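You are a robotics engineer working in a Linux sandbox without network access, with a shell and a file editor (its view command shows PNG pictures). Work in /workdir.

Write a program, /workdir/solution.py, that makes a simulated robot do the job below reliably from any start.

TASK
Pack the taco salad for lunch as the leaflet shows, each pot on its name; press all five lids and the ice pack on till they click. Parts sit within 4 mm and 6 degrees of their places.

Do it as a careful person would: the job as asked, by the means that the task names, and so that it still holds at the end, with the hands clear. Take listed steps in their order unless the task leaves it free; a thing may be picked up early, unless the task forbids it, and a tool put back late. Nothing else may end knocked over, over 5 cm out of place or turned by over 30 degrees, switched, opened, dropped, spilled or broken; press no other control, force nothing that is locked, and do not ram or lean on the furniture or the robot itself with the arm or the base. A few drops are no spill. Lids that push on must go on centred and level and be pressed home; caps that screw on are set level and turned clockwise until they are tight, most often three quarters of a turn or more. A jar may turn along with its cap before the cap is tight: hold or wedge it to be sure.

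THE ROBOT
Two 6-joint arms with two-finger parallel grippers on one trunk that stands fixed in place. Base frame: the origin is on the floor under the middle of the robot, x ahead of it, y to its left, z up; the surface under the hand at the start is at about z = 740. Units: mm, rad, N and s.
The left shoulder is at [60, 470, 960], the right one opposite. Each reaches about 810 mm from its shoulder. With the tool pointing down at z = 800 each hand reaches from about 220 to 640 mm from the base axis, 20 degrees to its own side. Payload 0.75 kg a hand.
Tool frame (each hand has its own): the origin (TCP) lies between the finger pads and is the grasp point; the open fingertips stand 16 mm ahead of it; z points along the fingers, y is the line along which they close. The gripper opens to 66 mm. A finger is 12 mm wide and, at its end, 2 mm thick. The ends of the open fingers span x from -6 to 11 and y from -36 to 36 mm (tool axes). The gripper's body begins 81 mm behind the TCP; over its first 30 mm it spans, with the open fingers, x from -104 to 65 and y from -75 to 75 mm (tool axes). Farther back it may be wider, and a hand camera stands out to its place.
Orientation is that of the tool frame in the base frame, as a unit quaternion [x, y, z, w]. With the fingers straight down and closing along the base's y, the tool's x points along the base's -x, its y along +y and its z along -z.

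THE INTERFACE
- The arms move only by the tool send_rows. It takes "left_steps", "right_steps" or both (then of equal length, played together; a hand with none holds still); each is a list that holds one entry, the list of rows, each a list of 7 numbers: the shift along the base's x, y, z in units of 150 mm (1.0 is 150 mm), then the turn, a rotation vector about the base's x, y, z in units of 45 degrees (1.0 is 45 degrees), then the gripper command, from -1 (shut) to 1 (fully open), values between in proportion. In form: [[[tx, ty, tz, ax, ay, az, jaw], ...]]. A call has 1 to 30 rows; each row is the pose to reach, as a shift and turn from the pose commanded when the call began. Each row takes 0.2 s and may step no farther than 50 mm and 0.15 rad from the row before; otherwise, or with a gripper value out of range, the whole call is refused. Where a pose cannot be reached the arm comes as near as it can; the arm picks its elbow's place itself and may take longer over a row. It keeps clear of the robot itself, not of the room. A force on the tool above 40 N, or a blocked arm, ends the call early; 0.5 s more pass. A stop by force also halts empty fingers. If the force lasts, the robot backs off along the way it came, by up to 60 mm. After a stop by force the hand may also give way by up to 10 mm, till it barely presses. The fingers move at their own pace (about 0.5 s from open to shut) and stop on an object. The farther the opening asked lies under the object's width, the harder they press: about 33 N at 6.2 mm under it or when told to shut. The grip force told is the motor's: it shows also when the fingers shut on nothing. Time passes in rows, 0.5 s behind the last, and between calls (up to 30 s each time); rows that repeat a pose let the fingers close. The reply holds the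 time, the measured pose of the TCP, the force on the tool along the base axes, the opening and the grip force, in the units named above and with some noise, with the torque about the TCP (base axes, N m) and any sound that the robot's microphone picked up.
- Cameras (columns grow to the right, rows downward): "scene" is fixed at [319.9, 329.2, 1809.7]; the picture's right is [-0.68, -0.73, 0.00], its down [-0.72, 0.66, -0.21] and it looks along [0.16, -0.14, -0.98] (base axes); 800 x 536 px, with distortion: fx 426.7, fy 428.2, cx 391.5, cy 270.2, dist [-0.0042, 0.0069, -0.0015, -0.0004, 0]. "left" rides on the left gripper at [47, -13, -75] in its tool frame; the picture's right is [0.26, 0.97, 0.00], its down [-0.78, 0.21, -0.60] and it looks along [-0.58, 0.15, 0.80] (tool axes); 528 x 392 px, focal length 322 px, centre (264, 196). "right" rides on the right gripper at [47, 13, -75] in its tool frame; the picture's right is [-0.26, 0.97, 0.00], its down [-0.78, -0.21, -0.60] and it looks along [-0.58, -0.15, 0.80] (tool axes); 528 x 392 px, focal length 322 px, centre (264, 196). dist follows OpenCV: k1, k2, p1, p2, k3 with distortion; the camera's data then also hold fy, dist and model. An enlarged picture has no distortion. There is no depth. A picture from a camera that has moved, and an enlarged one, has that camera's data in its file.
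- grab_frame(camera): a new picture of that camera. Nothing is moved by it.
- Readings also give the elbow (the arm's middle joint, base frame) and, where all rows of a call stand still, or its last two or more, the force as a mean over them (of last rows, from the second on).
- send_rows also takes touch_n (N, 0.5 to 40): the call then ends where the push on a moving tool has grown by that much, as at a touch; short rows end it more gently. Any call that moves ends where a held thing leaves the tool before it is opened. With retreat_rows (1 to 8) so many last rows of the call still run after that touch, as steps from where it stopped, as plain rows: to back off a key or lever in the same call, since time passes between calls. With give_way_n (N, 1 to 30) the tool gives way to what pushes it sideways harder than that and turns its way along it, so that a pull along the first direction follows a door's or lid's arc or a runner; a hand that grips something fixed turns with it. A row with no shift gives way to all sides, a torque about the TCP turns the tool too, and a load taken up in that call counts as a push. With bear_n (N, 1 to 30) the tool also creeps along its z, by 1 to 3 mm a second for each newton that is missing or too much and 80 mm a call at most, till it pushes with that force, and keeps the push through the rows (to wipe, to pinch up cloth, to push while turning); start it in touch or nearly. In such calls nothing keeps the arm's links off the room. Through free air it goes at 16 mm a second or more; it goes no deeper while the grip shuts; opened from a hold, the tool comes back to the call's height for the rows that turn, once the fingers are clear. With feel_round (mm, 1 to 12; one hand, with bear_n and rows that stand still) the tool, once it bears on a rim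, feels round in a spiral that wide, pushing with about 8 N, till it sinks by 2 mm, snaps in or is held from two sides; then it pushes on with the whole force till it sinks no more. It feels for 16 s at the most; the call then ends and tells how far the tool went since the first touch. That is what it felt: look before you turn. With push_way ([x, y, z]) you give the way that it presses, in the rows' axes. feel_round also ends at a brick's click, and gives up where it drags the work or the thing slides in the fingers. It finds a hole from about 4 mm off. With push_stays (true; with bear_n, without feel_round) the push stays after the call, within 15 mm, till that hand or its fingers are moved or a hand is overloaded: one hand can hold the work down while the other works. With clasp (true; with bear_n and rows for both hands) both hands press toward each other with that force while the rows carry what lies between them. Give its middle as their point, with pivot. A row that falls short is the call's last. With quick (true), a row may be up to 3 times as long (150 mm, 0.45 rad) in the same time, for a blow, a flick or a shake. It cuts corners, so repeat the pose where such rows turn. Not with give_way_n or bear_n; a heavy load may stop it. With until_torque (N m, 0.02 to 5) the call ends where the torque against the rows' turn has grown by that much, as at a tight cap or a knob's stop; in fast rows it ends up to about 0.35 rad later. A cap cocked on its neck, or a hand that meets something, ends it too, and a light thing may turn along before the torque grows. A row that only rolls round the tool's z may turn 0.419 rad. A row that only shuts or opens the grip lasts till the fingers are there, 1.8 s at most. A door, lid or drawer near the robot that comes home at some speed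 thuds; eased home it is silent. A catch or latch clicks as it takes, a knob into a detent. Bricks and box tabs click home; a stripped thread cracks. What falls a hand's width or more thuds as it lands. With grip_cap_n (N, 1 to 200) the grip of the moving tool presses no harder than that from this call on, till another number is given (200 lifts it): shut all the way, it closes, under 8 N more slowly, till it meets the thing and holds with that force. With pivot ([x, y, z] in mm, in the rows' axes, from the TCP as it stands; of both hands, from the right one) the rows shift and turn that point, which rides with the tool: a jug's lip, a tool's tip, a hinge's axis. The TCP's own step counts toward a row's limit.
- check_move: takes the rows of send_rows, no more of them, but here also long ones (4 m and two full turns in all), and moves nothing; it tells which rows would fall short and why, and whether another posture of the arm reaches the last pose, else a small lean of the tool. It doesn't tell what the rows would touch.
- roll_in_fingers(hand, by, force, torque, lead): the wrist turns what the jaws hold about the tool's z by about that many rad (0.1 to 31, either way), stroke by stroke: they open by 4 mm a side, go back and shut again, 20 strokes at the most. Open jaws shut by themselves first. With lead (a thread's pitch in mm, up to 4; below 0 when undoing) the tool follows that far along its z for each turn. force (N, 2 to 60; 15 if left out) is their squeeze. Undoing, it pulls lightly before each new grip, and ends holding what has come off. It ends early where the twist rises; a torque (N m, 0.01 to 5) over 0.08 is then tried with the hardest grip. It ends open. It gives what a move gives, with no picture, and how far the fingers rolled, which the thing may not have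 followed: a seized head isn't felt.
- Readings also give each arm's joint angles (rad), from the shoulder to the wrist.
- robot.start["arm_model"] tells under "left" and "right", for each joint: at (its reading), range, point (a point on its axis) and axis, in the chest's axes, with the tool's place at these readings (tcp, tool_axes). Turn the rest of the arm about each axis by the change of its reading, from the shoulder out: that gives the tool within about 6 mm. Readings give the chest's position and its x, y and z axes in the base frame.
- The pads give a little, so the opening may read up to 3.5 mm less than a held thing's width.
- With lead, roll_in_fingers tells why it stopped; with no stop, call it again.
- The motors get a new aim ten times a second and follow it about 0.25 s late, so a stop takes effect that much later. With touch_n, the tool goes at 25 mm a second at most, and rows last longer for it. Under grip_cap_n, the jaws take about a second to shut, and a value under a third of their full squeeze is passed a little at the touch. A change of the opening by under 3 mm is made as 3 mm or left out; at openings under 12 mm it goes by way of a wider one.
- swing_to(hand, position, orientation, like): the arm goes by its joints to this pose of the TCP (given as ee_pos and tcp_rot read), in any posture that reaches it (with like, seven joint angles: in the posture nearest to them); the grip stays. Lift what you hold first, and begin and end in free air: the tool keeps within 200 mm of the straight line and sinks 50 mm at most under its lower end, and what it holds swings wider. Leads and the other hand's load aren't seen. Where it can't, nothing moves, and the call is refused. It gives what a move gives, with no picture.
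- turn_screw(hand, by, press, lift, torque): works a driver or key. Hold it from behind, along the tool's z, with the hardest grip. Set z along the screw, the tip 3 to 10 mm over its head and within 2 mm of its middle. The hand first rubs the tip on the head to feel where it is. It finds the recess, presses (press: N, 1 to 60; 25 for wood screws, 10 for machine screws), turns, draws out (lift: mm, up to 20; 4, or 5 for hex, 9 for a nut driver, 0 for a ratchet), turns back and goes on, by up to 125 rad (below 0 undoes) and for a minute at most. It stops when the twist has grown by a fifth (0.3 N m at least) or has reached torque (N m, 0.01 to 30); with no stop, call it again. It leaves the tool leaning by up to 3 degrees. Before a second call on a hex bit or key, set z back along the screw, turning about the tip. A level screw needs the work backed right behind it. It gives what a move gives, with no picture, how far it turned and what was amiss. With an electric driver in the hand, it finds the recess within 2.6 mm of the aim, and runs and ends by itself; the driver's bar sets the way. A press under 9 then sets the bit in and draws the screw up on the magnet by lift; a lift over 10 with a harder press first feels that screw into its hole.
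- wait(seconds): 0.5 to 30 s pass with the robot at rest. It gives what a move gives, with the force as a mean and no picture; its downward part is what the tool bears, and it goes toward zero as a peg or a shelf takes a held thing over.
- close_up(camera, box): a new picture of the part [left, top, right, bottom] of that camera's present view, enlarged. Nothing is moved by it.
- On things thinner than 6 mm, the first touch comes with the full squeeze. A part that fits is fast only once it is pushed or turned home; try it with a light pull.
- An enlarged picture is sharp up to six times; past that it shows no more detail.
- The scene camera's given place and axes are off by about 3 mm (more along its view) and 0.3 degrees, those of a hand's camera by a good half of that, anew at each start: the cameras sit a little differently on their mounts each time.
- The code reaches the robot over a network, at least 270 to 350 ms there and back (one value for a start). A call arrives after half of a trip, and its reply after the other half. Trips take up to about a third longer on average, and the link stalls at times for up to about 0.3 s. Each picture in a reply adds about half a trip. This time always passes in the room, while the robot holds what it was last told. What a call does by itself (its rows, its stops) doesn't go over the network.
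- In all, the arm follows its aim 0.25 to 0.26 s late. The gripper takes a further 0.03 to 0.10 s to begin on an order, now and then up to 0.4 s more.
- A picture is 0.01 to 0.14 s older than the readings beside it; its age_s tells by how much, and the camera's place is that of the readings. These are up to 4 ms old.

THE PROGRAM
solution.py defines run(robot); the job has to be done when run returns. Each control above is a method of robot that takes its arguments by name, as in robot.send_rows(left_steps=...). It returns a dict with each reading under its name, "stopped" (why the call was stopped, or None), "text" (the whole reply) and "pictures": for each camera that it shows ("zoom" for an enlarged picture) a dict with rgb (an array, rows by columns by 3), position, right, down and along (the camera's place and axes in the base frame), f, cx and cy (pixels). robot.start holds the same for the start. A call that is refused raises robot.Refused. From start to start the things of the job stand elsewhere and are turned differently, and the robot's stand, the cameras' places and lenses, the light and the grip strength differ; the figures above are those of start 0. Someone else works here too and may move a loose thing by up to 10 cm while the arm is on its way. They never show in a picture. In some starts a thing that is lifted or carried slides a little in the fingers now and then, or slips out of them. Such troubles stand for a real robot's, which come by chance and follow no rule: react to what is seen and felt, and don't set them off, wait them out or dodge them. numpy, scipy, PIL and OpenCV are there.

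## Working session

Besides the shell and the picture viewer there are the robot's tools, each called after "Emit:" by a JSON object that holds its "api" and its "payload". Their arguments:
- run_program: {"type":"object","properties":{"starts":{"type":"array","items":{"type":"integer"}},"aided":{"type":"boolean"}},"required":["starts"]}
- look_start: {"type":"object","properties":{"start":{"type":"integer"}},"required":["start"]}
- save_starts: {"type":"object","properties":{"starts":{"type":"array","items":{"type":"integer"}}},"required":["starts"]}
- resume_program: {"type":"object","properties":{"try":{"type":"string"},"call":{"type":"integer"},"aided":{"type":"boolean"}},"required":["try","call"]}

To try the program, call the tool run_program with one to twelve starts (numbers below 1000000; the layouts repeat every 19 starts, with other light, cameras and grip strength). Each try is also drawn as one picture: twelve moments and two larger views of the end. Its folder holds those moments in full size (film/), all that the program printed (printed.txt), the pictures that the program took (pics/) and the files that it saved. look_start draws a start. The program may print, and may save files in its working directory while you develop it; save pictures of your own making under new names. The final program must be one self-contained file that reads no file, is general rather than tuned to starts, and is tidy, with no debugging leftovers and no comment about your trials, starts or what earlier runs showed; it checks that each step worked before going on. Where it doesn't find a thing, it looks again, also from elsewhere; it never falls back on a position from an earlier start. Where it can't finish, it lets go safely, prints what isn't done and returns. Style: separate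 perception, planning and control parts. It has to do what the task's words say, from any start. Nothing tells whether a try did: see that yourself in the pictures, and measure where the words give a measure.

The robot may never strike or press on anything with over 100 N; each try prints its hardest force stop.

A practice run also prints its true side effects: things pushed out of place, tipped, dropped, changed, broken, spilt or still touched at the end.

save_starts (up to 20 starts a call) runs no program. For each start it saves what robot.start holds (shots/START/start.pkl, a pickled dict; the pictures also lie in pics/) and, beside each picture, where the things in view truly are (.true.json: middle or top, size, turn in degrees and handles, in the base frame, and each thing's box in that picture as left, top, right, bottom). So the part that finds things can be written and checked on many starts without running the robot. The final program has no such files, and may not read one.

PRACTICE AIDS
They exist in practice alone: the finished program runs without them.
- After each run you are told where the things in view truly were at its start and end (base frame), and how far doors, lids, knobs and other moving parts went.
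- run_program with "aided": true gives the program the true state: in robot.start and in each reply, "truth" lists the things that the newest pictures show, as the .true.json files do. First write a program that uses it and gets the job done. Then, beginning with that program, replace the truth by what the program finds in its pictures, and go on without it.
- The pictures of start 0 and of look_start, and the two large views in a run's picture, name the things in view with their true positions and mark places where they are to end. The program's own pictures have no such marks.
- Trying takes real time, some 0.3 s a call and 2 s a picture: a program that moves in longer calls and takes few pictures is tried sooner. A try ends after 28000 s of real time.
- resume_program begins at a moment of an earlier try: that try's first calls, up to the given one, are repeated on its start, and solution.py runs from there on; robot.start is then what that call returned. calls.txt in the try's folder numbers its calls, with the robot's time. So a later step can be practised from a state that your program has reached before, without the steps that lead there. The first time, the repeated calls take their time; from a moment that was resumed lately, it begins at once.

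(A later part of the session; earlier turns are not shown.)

```bash
cd /workdir && cat src/60_planning.py
```

```text
# =====================================================================================================
# Planning: how to hold each part, which arm carries it, and where there is room
# =====================================================================================================

LEANS = np.arange(-18, 43, 6) * DEG
MOST_LEAN = 54 * DEG
EASY_REACH = 575.0          # from the shoulder to the wrist
HAND_LENGTH = 200.0         # from the wrist to the TCP
RELAY_COST, MISHAP_COST = 6.0, 4.0
FLOOR_ALLOWANCE = 4.0       # the fingertips may come that much nearer to the table and the boards than to other things
TUB_RIM = Tub().contour(Tub.height, Tub.wall / 2, 8)[0]


def lean_cost(lean):
    return (lean / (22 * DEG)) ** 2 + (lean / (28 * DEG)) ** 6 + 2 * (lean < 0)


@dataclass
class Handle:
    """A place where the fingers can take a part, in the part's frame."""
    point: tuple            # the fingers' middle line passes through it
    low: float              # the height of the fingertips
    width: float
    opening: float          # of the fingers as they come and go
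    squeeze: float
    headings: tuple = (0.0,)
    most_lean: float = 37 * DEG
    cost: float = 0.0

    def grips(self):
        for lean, heading in itertools.product(LEANS[LEANS <= self.most_lean], self.headings):
            rotation = hand_rotation(heading, lean)
            tip = self.point + rotation[:, 2] * (self.point[2] - self.low - 5 * abs(np.sin(lean))) / np.cos(lean)
            yield Grip(self, pose_of(tip - rotation @ FINGER_END, rotation), self.cost + lean_cost(lean))


@dataclass
class Grip:
    handle: Handle
    hand: np.ndarray        # the hand's pose in the part's frame
    cost: float

    def turned(self, yaw):
        return replace(self, hand=spin(yaw) @ self.hand)


SIDEWAYS = (np.pi / 2, -np.pi / 2)
HANDLES = {
    Holder: [Handle((0, 0, 26), 4.5, 11.4, 28, 200, most_lean=19 * DEG),
             Handle((-22, 0, 26), 20.5, 6, 22, 200, SIDEWAYS, cost=1)],
    Pot: [Handle((0, 0, 34), 26, 46, 58, 14)],
    PotLid: [Handle((0, 0, 7), 2, 53.3, 64, 20)],
    Fork: [Handle((-8, 0, 7), 1.5, 11, 24, 20, (0, np.pi))],
    IcePack: [Handle((0, 0, 15), 9, 46, 60, 200)],
    TubLid: [Handle((0, 0, 17), 12.5, 53.3, 66, 200),
             Handle((-35, 0, 17), 12.5, 53.3, 66, 200, cost=2)]
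    + [Handle((-57, y, 17), 12.5, 3, 24, 200, SIDEWAYS, 43 * DEG, cost=4 + abs(y) / 5) for y in (0, -12, 12)],
    Tub: [Handle((x, -78.5, 82), 72, 3, 24, 200, (0, np.pi), cost=abs(x) / 40) for x in (-60, -30, 0, 30, 60)]
    + [Handle((-98.5, y, 82), 72, 3, 24, 200, SIDEWAYS, cost=abs(y) / 40) for y in (-45, 0, 45)],
}


TUMBLING_GRIPS = [Grip(HANDLES[Pot][0], pose_of(Z * Pot.height / 2, hand_rotation(0, side * lean * DEG)) @ pose_of(7 * Z - FINGER_END), 0)
                  for lean in (45, 40, 50, 90, 70, 110, 135, 130, 140) for side in (1, -1)]


@dataclass
class Carry:
    """An arm takes a part with a grip and sets it down, turned by so much from the target."""
    part: Part
    arm: Arm
    grip: Grip
    target: np.ndarray
    turn: float
    cost: float


def clearance(hand, opening, obstacles):
    points = carry(hand, hand_points(opening))
    near = [part for part in obstacles if apart(part.pose, hand) < 150 + np.hypot(*part.shape.half)]
    gaps = [points[:, 2] - TABLE + FLOOR_ALLOWANCE]
    gaps += [part.distance(points) + FLOOR_ALLOWANCE * isinstance(part.shape, Board) for part in near]
    for rim in [carry(inverse(hand) @ part.pose, TUB_RIM) for part in near if isinstance(part.shape, Tub)]:
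        gaps += [box_distance(rim, half, 0, z, middle) for half, z, middle in hand_boxes(opening)]
    return np.concatenate(gaps).min()


def pose_cost(arm, hand, opening, obstacles):
    """How awkward and how cramped it is for the hand to come down to this pose."""
    if np.linalg.norm(hand[:3, 3] - HAND_LENGTH * hand[:3, 2] - arm.chain.shoulder) > 630 or hand[2, 2] > -np.cos(MOST_LEAN):
        return np.inf
    strain = arm.strain(raised(hand, 45)) + (hand[2, 1] / 0.2) ** 2
    if strain == np.inf or arm.strain(hand) == np.inf:
        return np.inf
    strain += MISHAP_COST * sum(np.linalg.norm(step_between(hand, pose) / np.repeat([25, 20 * DEG], 3)) < 1 for pose in arm.mishaps)
    room = clearance(hand, opening, obstacles)
    return strain + max(6 - room, 0) ** 2 / 12 + 5 * max(-room, 0) if room > -3 else np.inf


def easiest_turn(arm, pose, grip, turns, obstacles):
    return min((pose_cost(arm, pose @ grip.turned(yaw).hand, grip.handle.opening, obstacles), yaw) for yaw in turns)


class CarryPlanner:
    """Plans carries of one part among these obstacles."""

    def __init__(self, part, obstacles, grips=None):
        self.part, self.shape, self.obstacles = part, part.shape, obstacles
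        self.grips = grips or sorted((grip for handle in HANDLES[type(self.shape)] for grip in handle.grips()), key=lambda grip: grip.cost)
        self.known = {}

    def end(self, arm, pose, grip):
        key = arm.side, pose.tobytes(), id(grip)
            self.known[key] = easiest_turn(arm, pose, grip, self.shape.turns, self.obstacles)

    def plan(self, arms, source, target, limit=np.inf):
        """The easiest way for one of these arms to take the part from the source to the target, or None."""
        best = None
        for grip, arm in itertools.product(self.grips, arms):
            if grip.cost >= limit:
                break
            taking, first = self.end(arm, source, grip)
            if grip.cost + taking < limit:
                setting, second = self.end(arm, target, grip)
                if grip.cost + taking + setting < limit:
                    limit = grip.cost + taking + setting
                    best = Carry(self.part, arm, grip.turned(first), target, second - first, limit)
        return best

    def plan_relay(self, arms, target, bounds, limit):
        """A carry to a stop on the way, from which the part can be taken with a better grip or by the
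        other arm; or None."""
        source, round_part = self.part.pose, len(self.shape.turns) > 2
        giver = min(arms, key=lambda arm: np.linalg.norm(arm.chain.shoulder - source[:3, 3]))
        tub, options = next(other.pose for other in self.obstacles if isinstance(other.shape, Tub)), []
        for yaw in [0.0] if round_part else np.arange(0, 2 * np.pi / len(self.shape.turns), 15 * DEG):
            places = resting_places(self.shape, yaw, self.obstacles, bounds)
            places = places[np.linalg.norm(places - source[:3, 3], axis=1) > 15]
            for taker in arms:
                costs = (reach_cost(giver, places) + reach_cost(taker, places, None if round_part else yaw)
                         + sum(cramping(arm, places, tub[:2, 3], yaw_of(tub)) for arm in (giver, taker))
                         + reach_cost(taker, target[:2, 3]) + np.linalg.norm(places - target[:3, 3], axis=1) / 400)
                options += [(costs[k], taker, flat_pose(places[k], yaw)) for k in np.argsort(costs)[:40:5]]
        best, tried = None, 0
        for _, taker, stop in sorted(options, key=lambda option: option[0]):
            a_little_farther = pose_of(5 * unit(stop[:3, 3] - taker.chain.shoulder)) @ stop
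            second = self.plan([taker], a_little_farther, target, limit)
            first = second and self.plan([giver], source, stop, limit - second.cost)
            if first:
                best, limit = first, first.cost + second.cost
            tried += best is not None
            if tried > (5 if round_part else 25):
                break
        return best


def plan_righting(arms, pot, obstacles, bounds):
    """A carry that stands a toppled pot up, or else lays it on its side so that the next one can; or None."""
    planner, places = CarryPlanner(pot, obstacles, TUMBLING_GRIPS), resting_places(pot.shape, 0, obstacles, bounds)
    room = footprint_room(pot.shape, places[:, :2], 0, [other for other in obstacles if not isinstance(other.shape, Board)])
    room = np.minimum(room, np.minimum(places[:, :2] - bounds[0], bounds[1] - places[:, :2]).min(1))
    costs = np.minimum(*(reach_cost(arm, places) for arm in arms)) + (np.maximum(90 - room, 0) / 25) ** 2
    best, limit = None, np.inf
    for place in places[np.argsort(costs)[:300:50]]:
        upright = pot.shape.pose_at(place, 0)
        direct = planner.plan(arms, pot.pose, upright, limit)
        if direct:
            best, limit = direct, direct.cost
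        for stop in (pot.shape.pose_at(place, 1, heading) for heading in np.arange(0, 360, 30) * DEG):
            second = planner.plan(arms, stop, upright, limit - RELAY_COST)
            first = second and planner.plan(arms, pot.pose, stop, limit - RELAY_COST - second.cost)
            if first:
                best, limit = first, first.cost + second.cost + RELAY_COST
    return best


def plan_poke(arms, point, obstacles):
    """The arm, and the turn of its hand, to touch this point from above with the shut fingertips."""
    options = []
    for grip, arm in itertools.product(Handle(Z, 0, 0, 0, 0).grips(), arms):
        cost, yaw = easiest_turn(arm, pose_of(point), grip, Pot.turns, obstacles)
        options.append((cost + grip.cost + 3 * arm.parked, arm, grip.turned(yaw).hand[:3, :3]))
    cost, arm, rotation = min(options, key=lambda option: option[0])
    if cost == np.inf:
        raise Trouble('no hand can get at the place to press')
    return arm, rotation


def places_near(shape, source, obstacles, bounds):
    """Poses at which the part could lie, the nearest to the source first."""
    options = []
    for swivel in np.array([0] if len(shape.turns) > 2 else [0, 30, -30, 60, -60, 90]) * DEG:
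        places = resting_places(shape, yaw_of(source) + swivel, obstacles, bounds)
        costs = np.linalg.norm(places - source[:3, 3], axis=1) + 30 * abs(swivel)
        options += [(costs[k], flat_pose(places[k], yaw_of(source) + swivel)) for k in np.argsort(costs)[:300:5]]
    return [place for _, place in sorted(options, key=lambda option: option[0])]


def plan_rest(arm, source, obstacles, bounds):
    """A place where the arm can lay down its load as it holds it: where it took it, or near there."""
    load = arm.load
    grip = replace(arm.grip, hand=inverse(load.local))
    things = [part for part in obstacles if not isinstance(part.shape, Board)]
    fit_source = toppled(source) or (tilt_of(source) < 3 * DEG and source[2, 3] < TABLE + 10
                                     and footprint_room(load.shape, source[None, :2, 3], yaw_of(source), things)[0] > -2)
    for place in [settled(source)] * int(fit_source) + places_near(load.shape, source, obstacles, bounds):
        cost, yaw = easiest_turn(arm, place, grip, load.shape.turns, obstacles)
        if cost < 15:
            return place @ spin(yaw)
    raise Trouble(f'there is no place to lay down the {load.name}')


def footprint_room(shape, places, yaw, obstacles):
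    """For each place, the least gap between the part's outline and these things, seen from above."""
    edge = carry(spin(yaw), np.vstack([shape.contour(0, spacing=12)[0], shape.contour(0, min(shape.half) / 2, 25)[0]]))
    room = np.full(len(places), np.inf)
    for other in obstacles:
        local = carry(inverse(levelled(other.pose)), np.c_[places, np.zeros(len(places))][:, None] + edge)
        room = np.minimum(room, outline_distance(local, other.shape.half, other.shape.corner).min(1))
    return room


def known_table(parts, front):
    """The corners of the stretch of table that the things on it, and its front edge if seen, show to be there."""
    points = np.vstack([carry(part.pose, part.shape.contour(0)[0]) for part in parts])[:, :2]
    return np.minimum(points.min(0), [front + 12 if front else np.inf, np.inf]), points.max(0)


def places_on_table(shape, yaw, bounds, spacing):
    extent = np.abs(turn(Z * yaw)[:2, :2]) @ shape.half
    return np.array(list(itertools.product(*(np.arange(low, high, spacing) for low, high in zip(bounds[0] + extent, bounds[1] - extent)))))


def reach_cost(arm, places, heading=None):
    """A quick guess at the cost of the lean that it takes to reach these places: along this line, or any."""
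    ways = places[..., :2] - arm.chain.shoulder[:2]
    distance = np.linalg.norm(ways, axis=-1)
    along = distance if heading is None else np.abs(ways @ [np.cos(heading), np.sin(heading)])
    spare = EASY_REACH ** 2 - distance ** 2 + along ** 2
    shift = along - np.sign(spare) * np.sqrt(np.abs(spare))
    return lean_cost(np.clip(shift, 0, None) / HAND_LENGTH * 1.15) + (np.maximum(distance - 500, 0) / 100) ** 2


def cramping(arm, places, tub_place, tub_yaw):
    """A quick guess at the cost of the tub's being in the way of a hand that leans to these places."""
    body = places[..., :2] + 35 * unit(arm.chain.shoulder[:2] - places[..., :2])
    gap = outline_distance((body - tub_place) @ turn(Z * tub_yaw)[:2, :2], Tub.half, Tub.corner)
    return (np.maximum(90 - gap, 0) / 10) ** 2


def plan_tub_place(arms, tub, obstacles, bounds):
    """Where to draw the tub so that the left arm works in it at ease, the right one can either work in it
    too or hand things over beside it, and the long parts can be got at."""
    long_parts = np.reshape([other.pose[:2, 3] for other in obstacles if isinstance(other.shape, (Fork, IcePack))], (-1, 2))
    stops = resting_places(PotLid(), 0, [other for other in obstacles if not isinstance(other.shape, (Pot, Holder))], bounds)
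    stops = stops[sum(reach_cost(arm, stops) for arm in arms) < 10][::3]

    def awkwardness(places, yaw):
        wells = places[:, None] + Holder.wells @ turn(Z * yaw)[:2, :2].T
        left, right = (np.c_[reach_cost(arm, wells), np.tile(reach_cost(arm, places, yaw), (3, 1)).T] for arm in arms)
        handing = sum(reach_cost(arm, stops) + cramping(arm, stops, places[:, None], yaw) for arm in arms).min(1, initial=100)
        taking = np.minimum(*(cramping(arm, long_parts, places[:, None], yaw) + reach_cost(arm, long_parts) for arm in arms))
        return left[:, :5].sum(1) + np.minimum(right, left + RELAY_COST + 1 + handing[:, None]).sum(1) + taking.sum(1)

    here, heading = tub.pose[:2, 3], yaw_of(tub.pose)
    margin = min(14, footprint_room(tub.shape, here[None], heading, obstacles)[0] - 0.5)
    best, least = None, awkwardness(here[None], heading)[0] - 3
    for swivel in np.arange(-48, 49, 12) * DEG:
        places = places_on_table(tub.shape, heading + swivel, bounds, 12)
        places = places[np.linalg.norm(places - here, axis=1) < 260]
        room = footprint_room(tub.shape, places, heading + swivel, obstacles)
        for share in np.linspace(0.1, 0.9, 7):
            way = footprint_room(tub.shape, here + share * (places - here), heading + share * swivel, obstacles)
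            room = np.where(way < margin, -1, room)
        costs = (awkwardness(places, heading + swivel) + np.linalg.norm(places - here, axis=1) / 200 + abs(swivel) * 3
                 + (np.maximum(30 - room, 0) / 15) ** 2 + np.where(room < 14, np.inf, 0))
        if len(costs) and costs.min() < least:
            best, least = flat_pose([*places[np.argmin(costs)], tub.pose[2, 3]], heading + swivel), costs.min()
    return best


def resting_places(shape, yaw, obstacles, bounds):
    """Free places, with their height, where the part would lie flat on the table or on a board."""
    boards = [other for other in obstacles if isinstance(other.shape, Board)]
    places = places_on_table(shape, yaw, bounds, max(shape.half[0] / 7, 7))
    found = [np.c_[places, np.full(len(places), TABLE)][footprint_room(shape, places, yaw, boards) > 5]]
    edge = carry(spin(yaw), shape.contour(0, spacing=8)[0])
    extents = edge @ outline(1, 1, 1, 0, spacing=0.5)[1].T
    for board in boards:
        grid = itertools.product(*(np.arange(-half, half, max(shape.half[0] / 7, 7)) for half in board.shape.half), [0])
        places = carry(flat_pose([*board.pose[:2, 3], TABLE], yaw_of(board.pose)), list(grid))
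        borne = board.distance(places[:, None] + edge) < -3
        steady = np.where(borne[..., None], extents, -np.inf).max(1).min(1) > 0.7 * min(shape.half)
        found.append(places[steady & (borne.all(1) | isinstance(shape, TubLid))] + Z * Board.height)
    places = np.vstack(found)
    return places[footprint_room(shape, places[:, :2], yaw, [other for other in obstacles if other not in boards]) > 12]


@dataclass(eq=False)
class Seat:
    """Where a part belongs on its base. Heights are counted from there."""
    part: Part
    base: Part
    offset: tuple           # in the base's frame
    landmark: Part          # the large part that is measured to find the seat
    entry: float            # the height at which the part meets the base if it is off centre
    rest: float = 0.0       # the height at which it lies till it is pressed; 0 if it is not to be pressed
    slack: float = 4.0      # the most by which it may be found higher than that
    play: float = 0.3       # how far it can shift in the seat
    tolerance: float = 3.5  # the most by which it may be found aside
    presses: int = 0        # how many more times it may be pressed; none once it has clicked
    clicks: int = 0         # how many clicks had been heard before it was set on

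    @property
    def pose(self):
        return self.base.pose @ pose_of(self.offset)

    @property
    def misfit(self):
        """How far the part is from its seat: sideways, above its resting height, and turned."""
        pose = inverse(self.pose) @ self.part.pose
        height = carry(pose, self.part.shape.contour(0)[0] / 2)[:, 2].max() - self.rest
        turned = 0 if len(self.part.shape.turns) > 2 else wrapped(yaw_of(pose), 2 * np.pi / len(self.part.shape.turns))
        return np.linalg.norm(pose[:2, 3]), height, np.hypot(tilt_of(pose), turned)

    @property
    def ideal(self):
        """The pose that agrees best with the part's estimate, among those that it can have in the seat."""
        pose = inverse(self.pose) @ self.part.pose
        place = [*np.clip(pose[:2, 3], -self.play, self.play), self.rest if self.presses else 0]
        return self.pose @ flat_pose(place, yaw_of(pose))


def plan_holder_seat(world):
    return Seat(world.holder, world.tub, (0, 0, Tub.ledge), world.tub, Tub.height - Tub.ledge, slack=6, play=1.5)


def plan_filling(world, names):
    """The seats that follow the holder's, in the leaflet's order. The lids are shared out from left to right."""
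    holder, tub = world.holder, world.tub
    pots = [Seat(world.pots[name], holder, (*well, Holder.label_z), holder, Holder.ring_top - Holder.label_z)
            for name, well in zip(names, Holder.wells)]
    pairs = zip(sorted(pots, key=lambda seat: -seat.pose[1, 3]), sorted(world.lids, key=lambda lid: -lid.pose[1, 3]))
    lids = [Seat(lid, pot.part, (0, 0, Pot.height - 9), holder, 9, rest=1, slack=3) for pot, lid in pairs]
    return [*pots, *lids,
            Seat(world.fork, holder, (0.5, 0, Holder.cradle_floor), holder, 12, play=3, tolerance=2.5),
            Seat(world.tub_lid, tub, (0, 0, Tub.height - 9), tub, 9, rest=1),
            Seat(world.ice, world.tub_lid, (0, 0, TubLid.height), world.tub_lid, 10, rest=7.5, slack=4.5)]


def plan_clearing(arms, seat, obstacles, bounds):
    """A carry that takes a small loose part off the stop which the seat's part needs, or None."""
    part = seat.part
    for blocker in [other for other in obstacles if other.base is None and not other.shape.large]:
        others = [other for other in obstacles if other is not blocker]
        relay = CarryPlanner(part, others).plan_relay(arms, seat.pose, bounds, np.inf)
        if relay:
            reserved = Part('stop', Shape())
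            reserved.local, reserved.shape.half = relay.target, np.add(part.shape.half, 10)
            planner = CarryPlanner(blocker, others + [part])
            places = places_near(blocker.shape, blocker.pose, others + [part, reserved], bounds)
            plan = next(filter(None, (planner.plan(arms, blocker.pose, place, 10) for place in places)), None)
            if plan:
                return plan
    return None


def plan_carry(arms, seat, obstacles, bounds):
    """The next carry on the way to filling this seat, or None; and whether it ends there."""
    if isinstance(seat.part.shape, Pot) and toppled(seat.part.pose):
        return plan_righting(arms, seat.part, obstacles, bounds), False
    planner = CarryPlanner(seat.part, obstacles)
    direct = planner.plan(arms, seat.part.pose, seat.pose)
    limit = direct.cost - RELAY_COST if direct else np.inf
    plan = limit > 2 and planner.plan_relay(arms, seat.pose, bounds, limit) or direct or plan_clearing(arms, seat, obstacles, bounds)
    return plan, plan is direct
```

```bash
cd /workdir && cat src/65_handling.py src/70_job.py
```

```text
# =====================================================================================================
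# Control: getting about, and handling the parts by sight and touch
# =====================================================================================================

PRESS_FORCES = (8, 13, 17, 21, 25, 28, 31)
HOPS = [(0, 0), (0, 0)] + [(radius * np.cos(angle), radius * np.sin(angle))
                           for radius, first in ((1.8, 0), (3.4, 30)) for angle in (first + np.array([0, 180, 60, 240, 120, 300])) * DEG]


class Hands:
    def __init__(self, arms, world):
        self.arms, self.world = arms, world

    # ---- getting about

    def headroom(self, arm, hand):
        """How far the hand, with its load, is above the height at which it may travel."""
        tops = [part.pose[2, 3] + part.shape.height for part in self.world.parts]
        return arm.underside(hand) - max(tops + [TABLE + Tub.height]) - 25

    def aloft(self, arm, hand):
        return arm.within_reach(raised(hand, max(-self.headroom(arm, hand), 0)))

    def rise(self, arm):
        height = -self.headroom(arm, arm.pose)
        if height > 8:
            if height > 45:
                arm.line(arm.within_reach(raised(arm.pose, 40)), free=False)
            arm.line(self.aloft(arm, arm.pose), pace=20)

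    def withdraw(self, arm):
        if not arm.parked:
            self.rise(arm)
            arm.travel(arm.park_pose())
            arm.park()

    def fly(self, arm, goal):
        """Go up, over and down to the goal, with the other arm out of the way."""
        for other in self.arms:
            if other is not arm:
                self.withdraw(other)
        self.rise(arm)
        over = self.aloft(arm, goal)
        arm.travel(over)
        if np.linalg.norm(over[:3, 3] - goal[:3, 3]) > 3:
            arm.line(goal)

    def descend(self, arm, goal):
        """From a vantage, move across till over the goal and then down to it."""
        above = arm.within_reach(raised(goal, max(-self.headroom(arm, goal) - 12, 0)))
        arm.line(above)
        if np.linalg.norm(above[:3, 3] - goal[:3, 3]) > 1:
            arm.line(goal)

    # ---- looking

    def look(self, arm, part):
        picture = self.world.photograph(arm)
        seen = self.world.measure(picture, part)
        if not seen and not (seen is None and part is arm.load and arm.holding):
            raise Trouble(f'the {part.name} is not seen where it should be')
        return picture

    def go_to_vantage(self, arm, hand, part):
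        """Go to where the camera sees the part that the hand will meet at this pose."""
        back = 20 + 0.45 * part.shape.half[0]
        pose = hand @ pose_of([back, 0, -2 * back])
        self.fly(arm, arm.within_reach(pose @ pose_of([0, 0, min(self.headroom(arm, pose), 0) / -hand[2, 2]])))

    def go_to_look_past_load(self, arm, hand):
        """Go to where the camera sees, beyond the load, the place that this will have at that pose."""
        sights = arm.load.shape.hulls(hand @ arm.load.local)[0] - carry(hand, arm.mount[:3, 3])
        ahead = unit(-hand[:3, 0] * [1, 1, 0])
        slope = np.max(sights @ ahead / np.maximum(-sights[:, 2], 40))
        height = max(-self.headroom(arm, hand), 0)
        self.fly(arm, arm.within_reach(pose_of(Z * height - ahead * min(slope * height + 45, 150)) @ hand))

    # ---- taking and letting go

    def grasp(self, arm, part, grip):
        """Look once more from close by, go down along the part's sides and close the fingers on it."""
        handle, height, goal = grip.handle, 15, part.pose @ grip.hand
        way = Z - goal[2, 1] * goal[:3, 1]
        while height < 120 and clearance(raised(goal, height, way), FULL_OPENING, self.world.parts) < 7:
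            height += 3
        self.descend(arm, raised(goal, height, way))
        self.look(arm, part)
        arm.set_jaw(handle.opening)
        goal = part.pose @ grip.hand
        arm.settle(raised(goal, height - 3, way), 1.2)
        if arm.lower(goal, 8, way) > 3.5:
            raise Trouble(f'the fingers came down on something by the {part.name}')
        arm.settle(goal, 1.5, tries=1)
        arm.grip = grip
        arm.set_jaw(0, handle.squeeze)
        self.world.jostle(part)
        if not arm.holding:
            raise Trouble(f'the fingers missed the {part.name}')

    def lift(self, arm, part):
        arm.load = part
        self.world.put_in_hand(part, arm.hand, arm.grip.hand)
        arm.line(raised(arm.pose, 25), pace=8)
        self.look(arm, part)

    def lay_down(self, arm, place):
        """Set the load down on the table or a board."""
        part = arm.load
        self.fly(arm, raised(place @ inverse(part.local), 15))
        self.world.measure(self.world.photograph(arm), part)
        arm.lower(raised(place @ inverse(part.local), -4))
        self.let_go(arm)

    def let_go(self, arm, base=None):
        """Open the fingers no more than it takes, go up clear of everything, and open them fully."""
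        part, arm.load = arm.load, None
        if part is not None and base is not None:
            self.world.put(part, part.pose, doubt_about(part.shape, 2, 2, 1.5), base)
        elif part is not None:
            self.world.put(part, settled(part.pose), doubt_about(part.shape, 3, 3, 1))
        if arm.grip is not None:
            arm.set_jaw(arm.grip.handle.opening)
            arm.grip = None
        self.rise(arm)
        arm.set_jaw(FULL_OPENING)

    def slide(self, arm, part, place):
        """Draw the part that the fingers pinch along the table to this place."""
        shift = flat_pose([*place[:2, 3], 0], yaw_of(place)) @ inverse(flat_pose([*part.pose[:2, 3], 0], yaw_of(part.pose)))
        arm.line(shift @ arm.pose, pace=8, free=False)
        self.world.put(part, levelled(shift @ part.pose), doubt_about(part.shape, 6, 0.3, 0.05))
        self.let_go(arm)

    # ---- fitting and pressing

    def insert(self, arm, seat, yaw):
        """Set the load into its seat. While it stops on the rim, lift it, look again and try a little aside."""
        part, world = arm.load, self.world

        def goal(height, shift=(0, 0)):
            return pose_of([*shift, height]) @ seat.pose @ spin(yaw) @ inverse(part.local)

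        def look():
            picture = self.look(arm, part)
            seen = world.measure(picture, seat.landmark)
            if seen and seat.base is not seat.landmark:
                world.measure(picture, seat.base)
            return seen

        for count, shift in enumerate(HOPS[:8] if part.shape.large else HOPS):
            if part.shape.large and count == 0:
                self.fly(arm, goal(seat.entry + 7))
            elif not part.shape.large and count % 4 == 0:
                self.go_to_look_past_load(arm, goal(0))
                if look() is False:
                    raise Trouble(f'the {seat.landmark.name} is not seen where it should be')
                if pose_cost(arm, goal(0), arm.grip.handle.opening, world.others(part)) > 40:
                    raise Trouble(f'the {part.name} cannot be put in as it is held')
                self.descend(arm, goal(seat.entry + 7))
            look()
            arm.settle(goal(seat.entry + 3, shift), 0.5, part.local[:3, 3])
            arm.lower(goal(seat.rest - 3, shift))
            world.jostle(seat.base)
            self.look(arm, part)
            if seat.misfit[1] < seat.slack:
                arm.push(arm.pose, 0)
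                return self.let_go(arm, seat.base)
            arm.line(raised(arm.pose, 10), free=False)
        raise Trouble(f'the {part.name} does not go into its seat')

    def press(self, seat):
        """Press on the middle of the part with the shut fingertips, harder and harder till it clicks."""
        part = seat.part
        arm, rotation = plan_poke(self.arms, carry(part.pose, Z * part.shape.height), self.world.others(part))
        low_edge = FINGER_END - X * np.clip(rotation[2, 0] * 100, -5, 5)

        def touch(height):
            return pose_of(carry(part.pose, Z * (part.shape.height + height)) - rotation @ low_edge, rotation)

        self.go_to_vantage(arm, touch(0), part)
        self.look(arm, part)
        self.descend(arm, touch(25))
        self.look(arm, part)
        arm.set_jaw(0)
        arm.settle(touch(5), 1)
        clicks = arm.clicks
        if arm.lower(touch(-4), 4) < 1.5 and arm.lower(touch(-12), 4) < 1.5:
            raise Trouble(f'the fingers did not meet the {part.name}')
        for force in PRESS_FORCES:
            if arm.clicks == clicks:
                arm.push(touch(0), force)
        arm.push(touch(0), 1)
        self.world.jostle(part)
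        self.let_go(arm)


# =====================================================================================================
# The job
# =====================================================================================================

MOST_STEPS, MOST_TROUBLES, MOST_PRESSES = 130, 20, 2
LOOKOUTS = [(320, 330), (320, -280), (320, 90), (320, -60), (450, 420), (450, -380), (450, 200), (450, -150)]


class Job:
    """Works step by step. Each step is chosen from the state of things, so that one which fails is repeated."""

    def __init__(self, robot):
        self.robot = robot
        self.arms = [Arm(robot, side) for side in ('left', 'right')]
        self.world = World([arm.hand for arm in self.arms])
        self.hands = Hands(self.arms, self.world)
        self.seats = [plan_holder_seat(self.world)]
        self.unmounted, self.uncalibrated = list(self.arms), list(self.arms)
        self.names = self.bounds = self.source = self.tub_place = None
        self.troubles = 0
        self.started, self.muddled = False, True

    @property
    def clicks(self):
        return sum(arm.clicks for arm in self.arms)

    def next_step(self):
        world = self.world
        if not self.started:
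            return self.start
        if self.muddled:
            return self.take_stock
        if self.uncalibrated:
            return self.calibrate
        if world.tub_lid.base is None and not world.covered(world.tub) and (self.tub_place is None or apart(self.tub_place, world.tub.pose) > 20):
            return self.draw_tub_near
        for seat in self.seats:
            if seat.part.base is not seat.base:
                return partial(self.carry, seat)
            if not seat.part.checked:
                return partial(self.inspect, seat)
            if seat.presses:
                return partial(self.press, seat)
        if len(self.seats) == 1:
            return lambda: self.seats.extend(plan_filling(world, self.names))
        return None

    def work(self):
        for _ in range(MOST_STEPS):
            step = self.next_step()
            if step is None:
                return
            try:
                step()
            except Exception as trouble:
                print(f'Trouble: {trouble}')
                self.troubles, self.muddled = self.troubles + 1, True
                if self.troubles > MOST_TROUBLES:
                    return

    def finish(self):
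        """Lay down whatever is still held, move the arms clear, and say what is not done."""
        for arm in self.arms:
            for action in (self.unload, self.hands.let_go, self.hands.withdraw):
                try:
                    action(arm)
                except Exception as trouble:
                    print(f'Trouble: {trouble}')
        done = [seat.part for seat in self.seats if seat.part.checked and not seat.presses] + [self.world.tub, *self.world.boards]
        undone = [part.name for part in self.world.everything if part not in done]
        print('Not packed: ' + ', '.join(undone) if undone else 'The lunch is packed.')

    def start(self):
        for arm in self.arms:
            self.check_mount(arm)
            arm.park()
        self.started = True

    # ---- taking stock

    def check_mount(self, arm):
        mount = find_mount(arm) if arm in self.unmounted else None
        if mount is not None:
            arm.mount = mount
            self.unmounted.remove(arm)

    def take_stock(self):
        """Lay down what is held, get the hands clear, and find all loose things."""
        for arm in self.arms:
            self.unload(arm)
        for arm in self.arms:
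            self.hands.let_go(arm)
            self.hands.withdraw(arm)
        self.survey()
        self.muddled = False

    def unload(self, arm):
        if arm.load is not None and not arm.holding:
            print(f'The {arm.load.name} has slipped out of the fingers.')
            self.world.lose(arm.load)
            arm.load = None
        if arm.load is not None:
            self.hands.lay_down(arm, plan_rest(arm, self.source, self.world.parts, self.bounds))

    def view_from(self, lookout):
        arm = self.arms[int(lookout[1] < 0)]
        self.hands.fly(arm, arm.within_reach(pose_of([*lookout, TABLE + 280], hand_rotation(0, -12 * DEG))))
        return self.world.scan_by_hand(arm)

    def views(self):
        """Views of the table: in turn from the scene camera, which the arms hide other parts from each time,
        and from a hand at one lookout after another. The lookouts shift with each trouble."""
        for lookout in LOOKOUTS + 40 * np.sin(np.array([1.3, 2.1]) * self.troubles):
            yield self.world.scan_by_scene_camera(self.robot)
            yield self.view_from(lookout)

    def survey(self):
        world = self.world
        missing, front = [part for part in world.everything if part.base is None], None
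        for count, view in enumerate(self.views()):
            missing, front = world.find_all(view, missing), front or front_edge(view)
            sought = [part for part in missing if part not in world.boards or (part.local is None and count < 7)]
            if not sought:
                break
        unknown = [part.name for part in missing if part.local is None and part not in world.boards]
        if unknown:
            raise Trouble(f'not found: {", ".join(unknown)}')
        for pot in world.pots.values():
            if toppled(pot.pose):       # which way up it lies shows best from straight above
                world.find(self.view_from(pot.pose[:2, 3] - [50, 0]), pot, world.others(pot))
        if self.bounds is None:
            self.bounds = known_table(world.parts, front)

    def calibrate(self):
        """Look at a large flat part from several sides to learn how a hand truly stands; read the holder's labels."""
        world, arm = self.world, self.uncalibrated[-1]
        part = sorted([world.holder, world.tub_lid], key=lambda part: -part.pose[1, 3])[self.arms.index(arm)]
        bearing = np.arctan2(*(part.pose[:3, 3] - arm.chain.shoulder)[1::-1])
        readings, views = [], 0
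        for swivel, lean in np.array([(0, 0), (55, 0), (-55, 0), (0, 20), (25, -12), (-25, -12)]) * DEG:
            hand = pose_of(part.pose[:3, 3], hand_rotation(bearing + swivel, lean)) @ pose_of([70, 0, -170])
            self.hands.fly(arm, self.hands.aloft(arm, hand))
            self.check_mount(arm)
            picture = world.photograph(arm)
            if world.measure(picture, part) and world.measure(picture, part):
                views += 1
                readings += [label_scores(picture, part)] if part is world.holder else []
            if views >= 4:
                break
        else:
            raise Trouble(f'the {arm.side} camera does not see the {part.name} well')
        if readings:
            self.names = read_names(readings)
        self.uncalibrated.remove(arm)

    # ---- packing

    def draw_tub_near(self):
        """Pinch the tub's wall and slide it to where the arms can work in it."""
        world, hands, tub, arm = self.world, self.hands, self.world.tub, self.arms[0]
        planned = tub.pose
        place = plan_tub_place(self.arms, tub, world.others(tub), self.bounds)
        planner = CarryPlanner(tub, world.others(tub))
        planner.grips = [grip for grip in planner.grips if clearance(tub.pose @ grip.hand, grip.handle.opening, world.parts) > 2]
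        plan = place is not None and planner.plan([arm], tub.pose, place)
        if not plan:
            self.tub_place = tub.pose
            return
        rotation = (tub.pose @ plan.grip.hand)[:3, :3]
        hands.go_to_vantage(arm, pose_of(tub.pose[:3, 3] + Z * Tub.height, rotation), tub)
        hands.look(arm, tub)
        if apart(tub.pose, planned) < 15:
            with arm.working_at(tub.pose @ plan.grip.hand):
                hands.grasp(arm, tub, plan.grip)
                hands.slide(arm, tub, place)
            hands.go_to_vantage(arm, pose_of(tub.pose[:3, 3] + Z * Tub.height, arm.pose[:3, :3]), tub)
            hands.look(arm, tub)
            self.tub_place = place

    def carry(self, seat):
        """Take the part to its seat, or do the next carry that this calls for."""
        plan, final = plan_carry(self.arms, seat, self.world.others(seat.part), self.bounds)
        if plan is None:
            self.tub_place = None
            raise Trouble(f'there is no way to carry the {seat.part.name}')
        hands, arm, part = self.hands, plan.arm, plan.part
        source, target = part.pose, seat.pose
        if final and part.shape.large and not self.world.covered(seat.base):
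            hand = raised(seat.pose @ plan.grip.turned(plan.turn).hand, seat.entry + 10)
            hands.go_to_vantage(arm, hand, seat.landmark)
            hands.look(arm, seat.landmark)
            hands.descend(arm, raised(hand, 20))
            hands.look(arm, seat.landmark)
        with arm.working_at(source @ plan.grip.hand):
            hands.go_to_vantage(arm, part.pose @ plan.grip.hand, part)
            hands.look(arm, part)
            if max(apart(part.pose, source), apart(seat.pose, target)) > 15 or angle_between(part.pose[:3, 2], source[:3, 2]) > 5 * DEG:
                return
            hands.grasp(arm, part, plan.grip)
        self.source = part.pose
        hands.lift(arm, part)
        seat.presses, seat.clicks = MOST_PRESSES if seat.rest else 0, self.clicks
        with arm.working_at(plan.target @ plan.grip.turned(plan.turn).hand):
            if final:
                hands.insert(arm, seat, plan.turn)
            else:
                hands.lay_down(arm, plan.target @ spin(plan.turn))

    def inspect(self, seat):
        """See whether the part sits well; one that does not counts as loose again."""
        world, part = self.world, seat.part
        arm = min(self.arms, key=lambda arm: (arm.parked, np.linalg.norm(arm.chain.shoulder - part.pose[:3, 3])))
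        heading = np.arctan2(*(part.pose[:3, 3] - arm.chain.shoulder)[1::-1])
        top = carry(part.pose, Z * part.shape.height)
        self.hands.go_to_vantage(arm, pose_of(top, hand_rotation(heading, 0)), part if part.shape.large else seat.landmark)
        picture = world.photograph(arm)
        if world.measure(picture, seat.landmark) is False and not part.shape.large:
            raise Trouble(f'the {seat.landmark.name} is not seen where it should be')
        seen = world.measure(picture, part)
        sideways, height, turned = seat.misfit
        if seen and sideways < seat.tolerance and -seat.slack - seat.rest < height < seat.slack and turned < 5 * DEG:
            self.accept(seat)
        else:
            world.put(part, part.pose, doubt_about(part.shape, 2, 2, 2))
            if not seen:
                raise Trouble(f'the {part.name} is not seen in its seat')

    def accept(self, seat):
        self.world.put(seat.part, seat.ideal, doubt_about(seat.part.shape, min(seat.play, 0.7), 0.4, 0.2), seat.base)
        seat.part.checked = True

    def press(self, seat):
        """Press the part home, unless it has clicked by now. One that will not click is taken off and set on anew."""
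        if self.clicks == seat.clicks:
            self.hands.press(seat)
        if self.clicks > seat.clicks:
            seat.presses = 0
            self.accept(seat)
        else:
            print(f'The {seat.part.name} has not clicked.')
            seat.presses -= 1
            self.world.put(seat.part, seat.part.pose, doubt_about(seat.part.shape, 1, 1, 1), seat.base if seat.presses else None)


def run(robot):
    job = Job(robot)
    job.work()
    job.finish()
```

```bash
cd /workdir && cat dev.py && grep -n "tub lid" runs/029_start100/trace.txt | tail -50 | cut -c1-220
```

```text
# ---------------- development logging (not part of the final program)
import pickle, time, traceback, sys, os
np.set_printoptions(suppress=True, linewidth=220, precision=1, sign=' ')
def fmt(step): return np.r_[step[:3], step[3:] / DEG]
def pf(p): return f'[{p[0,3]:.1f} {p[1,3]:.1f} {p[2,3]:.1f} y{yaw_of(p)/DEG:.0f} t{tilt_of(p)/DEG:.1f}]'
class Rec:
    def __init__(s, robot): s.r, s.n, s.log, s.start, s.Refused, s.t, s.truth = robot, 0, [], robot.start, robot.Refused, 0, robot.start.get('truth')
    def __getattr__(s, name):
        def call(**kw):
            r = s.last = getattr(s.r, name)(**kw); s.n += 1; s.t = r.get('time', s.t); s.truth = r.get('truth') or s.truth
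            extra = [l for l in r['text'].split('\n') if any(w in l.lower() for w in ('sound', 'heard', 'click', 'thud', 'stopped', 'reach'))]
            if extra: print(f'   #{s.n} TEXT', ' | '.join(extra)[:300])
            return r
        return call
REC = None; LOG = dict(pics={}, fits=[], moves=[], events=[], pushes=[]); JOB = None
def to_plain(shape):
    if isinstance(shape, Group): return ('Group', [(to_plain(s), p) for s, p in shape.members], [(to_plain(s), p) for s, p in shape.bystanders])
    return (type(shape).__name__, dict(vars(shape)))
def keep(picture):
    if not hasattr(picture, 'tag'):
        picture.tag = REC.n; big = picture.rgb.shape[1] > 600
        LOG['pics'][REC.n] = dict(jpg=cv2.imencode('.jpg', picture.rgb, [1, 93 if big else 97, cv2.IMWRITE_JPEG_SAMPLING_FACTOR, cv2.IMWRITE_JPEG_SAMPLING_FACTOR_444])[1], pose=picture.pose, f=picture.focal, c=picture.centre, blocked=cv2.imencode('.png', picture.blocked)[1], state=getattr(picture, 'state', None))
_fit = fit_pose; LAST = []; NAME = ['']
def fit_pose(picture, shape, guess, spread, hulls=(), margin=1.5):
    f = _fit(picture, shape, guess, spread, hulls, margin); keep(picture); LAST.append(f)
    LOG['fits'].append((picture.tag, NAME[0], pickle.dumps(to_plain(shape)), guess, spread, list(hulls), f.pose, f.found, f.sought, picture.pose))
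    return f
def traced(cls, name):
    def deco(show):
        f = getattr(cls, name); setattr(cls, name, lambda self, *a, **k: show(f, self, *a, **k))
    return deco
def ident(fr): return None if fr is None else JOB.world.everything.index(fr) if isinstance(fr, Part) else 'scene' if fr is JOB.world.scene else 'left' if fr is JOB.arms[0].hand else 'right'
USED = []
@traced(World, 'absorb')
def _(f, s, picture, part, fit):
    USED.append(fit); LOG['events'].append(('see', picture.tag, ident(picture.carrier), getattr(picture, 'state', None), picture.pose, ident(part), part.pose, fit.pose, fit.information, fit.pull, fit.found, fit.sought)); f(s, picture, part, fit)
@traced(World, 'put')
def _(f, s, part, pose, spread, base=None):
    f(s, part, pose, spread, base); LOG['events'].append(('put', REC.n, ident(part), ident(base), part.local, spread))
@traced(World, 'jostle')
def _(f, s, part):
    f(s, part); LOG['events'].append(('jostle', REC.n, ident(part)))
@traced(World, 'measure')
def _(f, s, picture, part):
    LAST.clear(); USED.clear(); NAME[0] = part.name; p0 = part.pose; r = f(s, picture, part)
    k = [i for i, x in enumerate(LAST) if USED and x is USED[0]]
    print(f'   #{picture.tag} see {part.name}{"(held)" if isinstance(part.root, Hand) else ""} {r}', ' '.join(('*' if i in k else '') + f'{x.found}/{x.sought}' for i, x in enumerate(LAST)), fmt(step_between(p0, USED[0].pose)) if USED else '', '->', pf(part.pose)); return r
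@traced(World, 'find')
def _(f, s, view, part, found):
    LAST.clear(); USED.clear(); NAME[0] = part.name; keep(view); r = f(s, view, part, found)
    print(f'   #{view.tag} find {part.name} {r}', (f'{USED[0].found}/{USED[0].sought} ' + pf(part.pose)) if r else ' '.join(f'{x.found}/{x.sought}' for x in LAST)); return r
@traced(World, 'photograph')
def _(f, s, arm):
    p = f(s, arm); p.state = dict(side=arm.side, joints=arm.joints, reading=arm.hand.reading, mount=arm.mount, opening=arm.opening, load=arm.load and arm.load.name); return p
@traced(Arm, 'follow')
def _(f, s, path, free=True):
    e = dict(n=REC.n, side=s.side, start=s.joints, path=np.array(path), free=free, load=s.load and s.load.name, trim=s.trim.copy(), before=s.command); s.sent = []
    f(s, path, free); e.update(end=s.joints, sent=[s.chain.solve(c) for c in s.sent], force=s.force); LOG['moves'].append(e)
@traced(Arm, 'play')
def _(f, s, commands, **o):
    s.sent = commands; f(s, commands, **o)
@traced(Arm, 'line')
def _(f, s, goal, pace=15.0, free=True):
    f(s, goal, pace, free); e = step_between(goal, s.pose)
    if pace in (4, 10): print(f'  #{REC.n} {s.side[0]} {"set" if free else "low"} z {s.pose[2,3]:.1f} err', fmt(e), 'F', s.force)
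@traced(Arm, 'push')
def _(f, s, over, force):
    q = s.joints; f(s, over, force); LOG['pushes'].append((REC.n, s.side, force, q, s.joints, s.chain.solve(s.command), s.force)); print(f'  #{REC.n} {s.side[0]} push {force} off', fmt(step_between(over, s.pose)), 'F', s.force)
@traced(Arm, 'set_jaw')
def _(f, s, opening, squeeze=200):
    n = REC.n; f(s, opening, squeeze)
    if REC.n > n and opening == 0: print(f'  #{REC.n} {s.side[0]} shut -> {s.opening}')
_pc = plan_carry
def plan_carry(arms, seat, *a):
    t = time.process_time(); plan, stop = _pc(arms, seat, *a)
    if not plan: return plan, stop
    h = plan.part.pose @ plan.grip.hand
    print(f' PLAN {plan.part.name} {pf(plan.part.pose)} {plan.arm.side} cost {plan.cost:.1f} lean {np.arccos(-plan.grip.hand[2,2])/DEG:.0f} pt {plan.grip.handle.point} head {np.arctan2(-h[1,0],-h[0,0])/DEG:.0f} stop {not stop and pf(plan.target)} cpu {time.process_time()-t:.1f}')
    return plan, stop
_tp = plan_tub_place
def plan_tub_place(arms, tub, obstacles, bounds):
    p = _tp(arms, tub, obstacles, bounds); print(f' TUB {pf(tub.pose)} ->', p is not None and pf(p)); return p
_mf = Seat.misfit.fget
def _misfit(s):
    m = _mf(s); print(f'  #{REC.n} MISFIT {sys._getframe(1).f_code.co_name} {s.part.name} side {m[0]:.1f} height {m[1]:.1f} turn {m[2]/DEG:.1f}'); return m
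Seat.misfit = property(_misfit)
class _P(pickle.Pickler):
    def persistent_id(s, o): return 'robot' if o is REC else o.__name__ if isinstance(o, type) and globals().get(o.__name__) is o else None
class _U(pickle.Unpickler):
    def persistent_load(s, k): return REC if k == 'robot' else globals()[k]
STOP = lambda job: False
@traced(Job, 'next_step')
def _(f, s):
    _P(open(f'ck{REC.n}.pkl', 'wb')).dump(s); step = None if STOP(s) else f(s)
    if step: print(f'STEP #{REC.n} t {REC.t:.0f}', getattr(step, 'func', step).__name__, *[a.part.name for a in getattr(step, 'args', [])], flush=True)
    def guarded():
        try: step()
        except Trouble: raise
        except Exception: traceback.print_exc(file=sys.stdout); raise
    return step and guarded
RESUME = None
def dev_run(robot, body=None):
    global REC, JOB
    REC = Rec(robot); t0 = time.time(); out = sys.stdout; sys.stdout = open('trace.txt', 'w', buffering=1)
    try:
        if RESUME:
            JOB = _U(open(f'/workdir/runs/{RESUME[0]}/ck{RESUME[1]}.pkl', 'rb')).load(); REC.n = RESUME[1]
        else:
            JOB = Job(REC)
        (body or Job.work)(JOB); JOB.finish()
    except Exception: traceback.print_exc(file=sys.stdout)
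    print('END calls', REC.n, 'sim', REC.t, 'real', round(time.time() - t0), 'cpu', round(time.process_time()), 'troubles', JOB.troubles)
    sys.stdout = out
    lines = [l.strip()[:130] for l in open('trace.txt') if l.startswith(('Trouble', 'The ', 'Not ', 'END', 'Traceback'))]
    print('\n'.join(lines if len(lines) < 9 else lines[:4] + ['...'] + lines[-4:]))
    LOG['start'] = {k: v for k, v in robot.start.items() if k != 'pictures'}; pickle.dump(LOG, open('log.pkl', 'wb'))
def run(robot): dev_run(robot)
3:   #14 find tub lid True 325/327 [613.2 -197.1 740.0 y90 t0.0]
19:   #16 see tub lid True *212/213 [ 9.9 -4.2  0.8 -0.4 -0.8 -7.4] -> [614.6 -197.8 740.0 y90 t0.0]
20:   #16 see tub lid True *212/213 [-0.5 -0.2  0.1  0.  -0.  -0. ] -> [614.3 -197.9 740.0 y90 t0.0]
21:   #18 see tub lid True *167/168 [ 0.5 -0.6  0.3 -0.2 -0.1 -0.2] -> [614.6 -197.7 740.0 y90 t0.0]
22:   #18 see tub lid True *167/168 [-0.  -0.1  0.1 -0.1 -0.  -0.1] -> [614.5 -197.7 740.0 y90 t0.0]
23:   #21 see tub lid True *202/203 [-1.3  0.6  0.4 -0.1  0.2 -0.2] -> [614.3 -197.6 740.0 y90 t0.0]
24:   #21 see tub lid True *202/203 [-0.1  0.1  0.2 -0.1  0.1 -0.1] -> [614.4 -197.5 740.0 y90 t0.0]
25:   #23 see tub lid True *259/262 [-1.6  0.9  1.  -0.   0.   0.1] -> [613.7 -197.2 740.0 y90 t0.0]
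26:   #23 see tub lid True *259/262 [-0.3  0.   0.3 -0.1  0.  -0. ] -> [613.5 -197.2 740.0 y90 t0.0]
395:STEP #479 t 1007 carry tub lid
396: PLAN tub lid [615.3 -195.8 740.3 y90 t0.0] right cost 1.9 lean 18 pt (0, 0, 17) head 90 stop False cpu 0.0
399:   #486 see tub lid True *151/151 [-0.7 -0.2 -0.6 -0.2 -0.1  0. ] -> [615.2 -195.7 740.3 y90 t0.0]
400:   #489 see tub lid True *106/118 106/118 [ 0.5  0.5  1.9  0.1 -0.2  0.2] -> [615.2 -195.8 740.3 y90 t0.0]
408:   #498 see tub lid(held) True *98/105 97/105 97/106 [ 0.4  0.5 -1.9 -0.1 -0.2 -0. ] -> [615.0 -196.4 761.5 y90 t0.3]
409:   #503 see tub lid(held) True 95/105 94/106 *103/109 [ 0.8  3.2 -1.2 -0.3 -0.2 -0.1] -> [377.6 34.6 833.8 y87 t0.6]
417:   #510 see tub lid(held) True 98/111 *106/111 106/111 [ 0.4  0.9 -0.2  2.2 -0.3 -0.1] -> [379.6 33.9 824.9 y87 t2.2]
418:  #510 MISFIT insert tub lid side 2.1 height 4.8 turn 2.2
419:   #512 see tub lid(held) True *107/111 107/111 107/111 [ 0.1 -0.1  0.1 -0.  -0.  -0. ] -> [380.0 34.6 835.5 y87 t2.2]
430:   #522 see tub lid(held) True 97/110 *105/110 105/110 [ 0.2  0.8 -0.   2.2 -0.3 -0.1] -> [379.7 33.5 824.5 y87 t2.4]
431:  #522 MISFIT insert tub lid side 1.9 height 4.6 turn 2.4
432:   #524 see tub lid(held) True *105/109 105/109 105/109 [-0.  -0.2  0.1  0.1 -0.  -0. ] -> [379.4 32.7 834.5 y87 t2.3]
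443:   #534 see tub lid(held) True 105/108 *105/108 [ 0.   0.3  0.2  2.  -0.2 -0.1] -> [379.7 34.2 824.9 y87 t2.2]
444:  #534 MISFIT insert tub lid side 2.4 height 4.8 turn 2.2
445:   #536 see tub lid(held) True *105/108 [-0.1 -0.3  0.1  0.  -0.  -0. ] -> [380.0 34.4 834.4 y87 t2.3]
456:   #546 see tub lid(held) True 106/108 *105/108 [-0.1  0.1  0.3  1.9  0.  -0. ] -> [378.4 33.2 825.0 y87 t2.2]
457:  #546 MISFIT insert tub lid side 0.9 height 5.0 turn 2.2
458:   #548 see tub lid(held) True *104/108 104/108 104/108 [-0.1 -0.2  0.   0.1  0.  -0. ] -> [379.0 32.4 832.8 y87 t2.1]
470:   #559 see tub lid(held) True *105/108 [-0.  -0.3  0.  -0.2 -0.1  0. ] -> [378.5 34.7 821.7 y87 t0.1]
471:  #559 MISFIT insert tub lid side 2.4 height -0.3 turn 0.2
473:STEP #562 t 1160 inspect tub lid
475:   #564 see tub lid True *183/183 [-0.2 -2.1  2.1  0.5  0.7  0.5] -> [378.6 33.1 823.6 y88 t0.6]
476:  #564 MISFIT inspect tub lid side 1.9 height 2.1 turn 0.7
477:STEP #564 t 1164 press tub lid
478:   #566 see tub lid True *198/210 [ 0.2  1.   0.9  0.1  0.1 -0.1] -> [378.7 32.3 822.3 y88 t0.0]
479:   #568 see tub lid True *118/120 [ 0.7  1.4 -0.7 -0.1 -0.3 -0.2] -> [379.1 33.1 822.2 y88 t0.0]
502:   #598 see tub lid True *96/97 [-1.3 -1.3  0.7  0.1  0.   0.1] -> [378.1 32.1 821.3 y88 t0.0]
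504:   #600 see tub lid True *26/26 [ 0.   0.2  0.2  0.   0.  -0.1] -> [378.2 32.2 821.4 y88 t0.0]
516:   #614 see tub lid True *122/122 [-0.3 -0.9  1.   0.1  0.  -0. ] -> [378.0 31.5 821.4 y88 t0.1]
```

```bash
cd /workdir && cat tmp/t35.py; cat pr.sh; ls runs | tail -15; df -h . | tail -1
```

```text
import re,glob,numpy as np,sys
R={}
for f in sorted(sum((glob.glob(f'runs/{r}_*/trace.txt') for r in sys.argv[1:]),[])):
    pressed=False
    for l in open(f):
        if l.startswith('STEP'):
            if ' press ' in l: pressed=True
            if ' carry ' in l: pressed=False
        m=re.search(r'MISFIT (\w+) (.*) side (\S+) height (\S+) turn (\S+)',l)
        if m: R.setdefault((re.sub(r'\w+ pot$','pot',m[2]),m[1]+'+'*pressed),[]).append([float(x) for x in m.groups()[2:]])
for k in sorted(R):
    r=np.array(R[k]); print(k,len(r),'side',np.sort(r[:,0])[-4:],'height',np.sort(r[:,1])[:2],np.median(r[:,1]),np.sort(r[:,1])[-12:],'turn',np.sort(r[:,2])[-3:])
#!/bin/bash
# compact view of a run's prints: ./pr.sh RUN [from-pattern]
sed -n "/${2:-.}/,\$p" $(ls /workdir/runs/$1*/trace.txt /workdir/runs/$1*/printed.txt 2>/dev/null | sort -r | head -1) | grep -v " set z" | cut -c1-${3:-170} | awk '/ low z/{buf[n++]=$0; next} {for(i=(n>2?n-2:0);i<n;i++)print buf[i]; n=0; print}'
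026_start98
027_start85
028_start85
029_start100
029_start102
029_start104
029_start105
029_start106
029_start107
029_start110
029_start113
029_start114
029_start115
029_start116
029_start99
/dev/vda        252G  7.3G   74G   9% /
```

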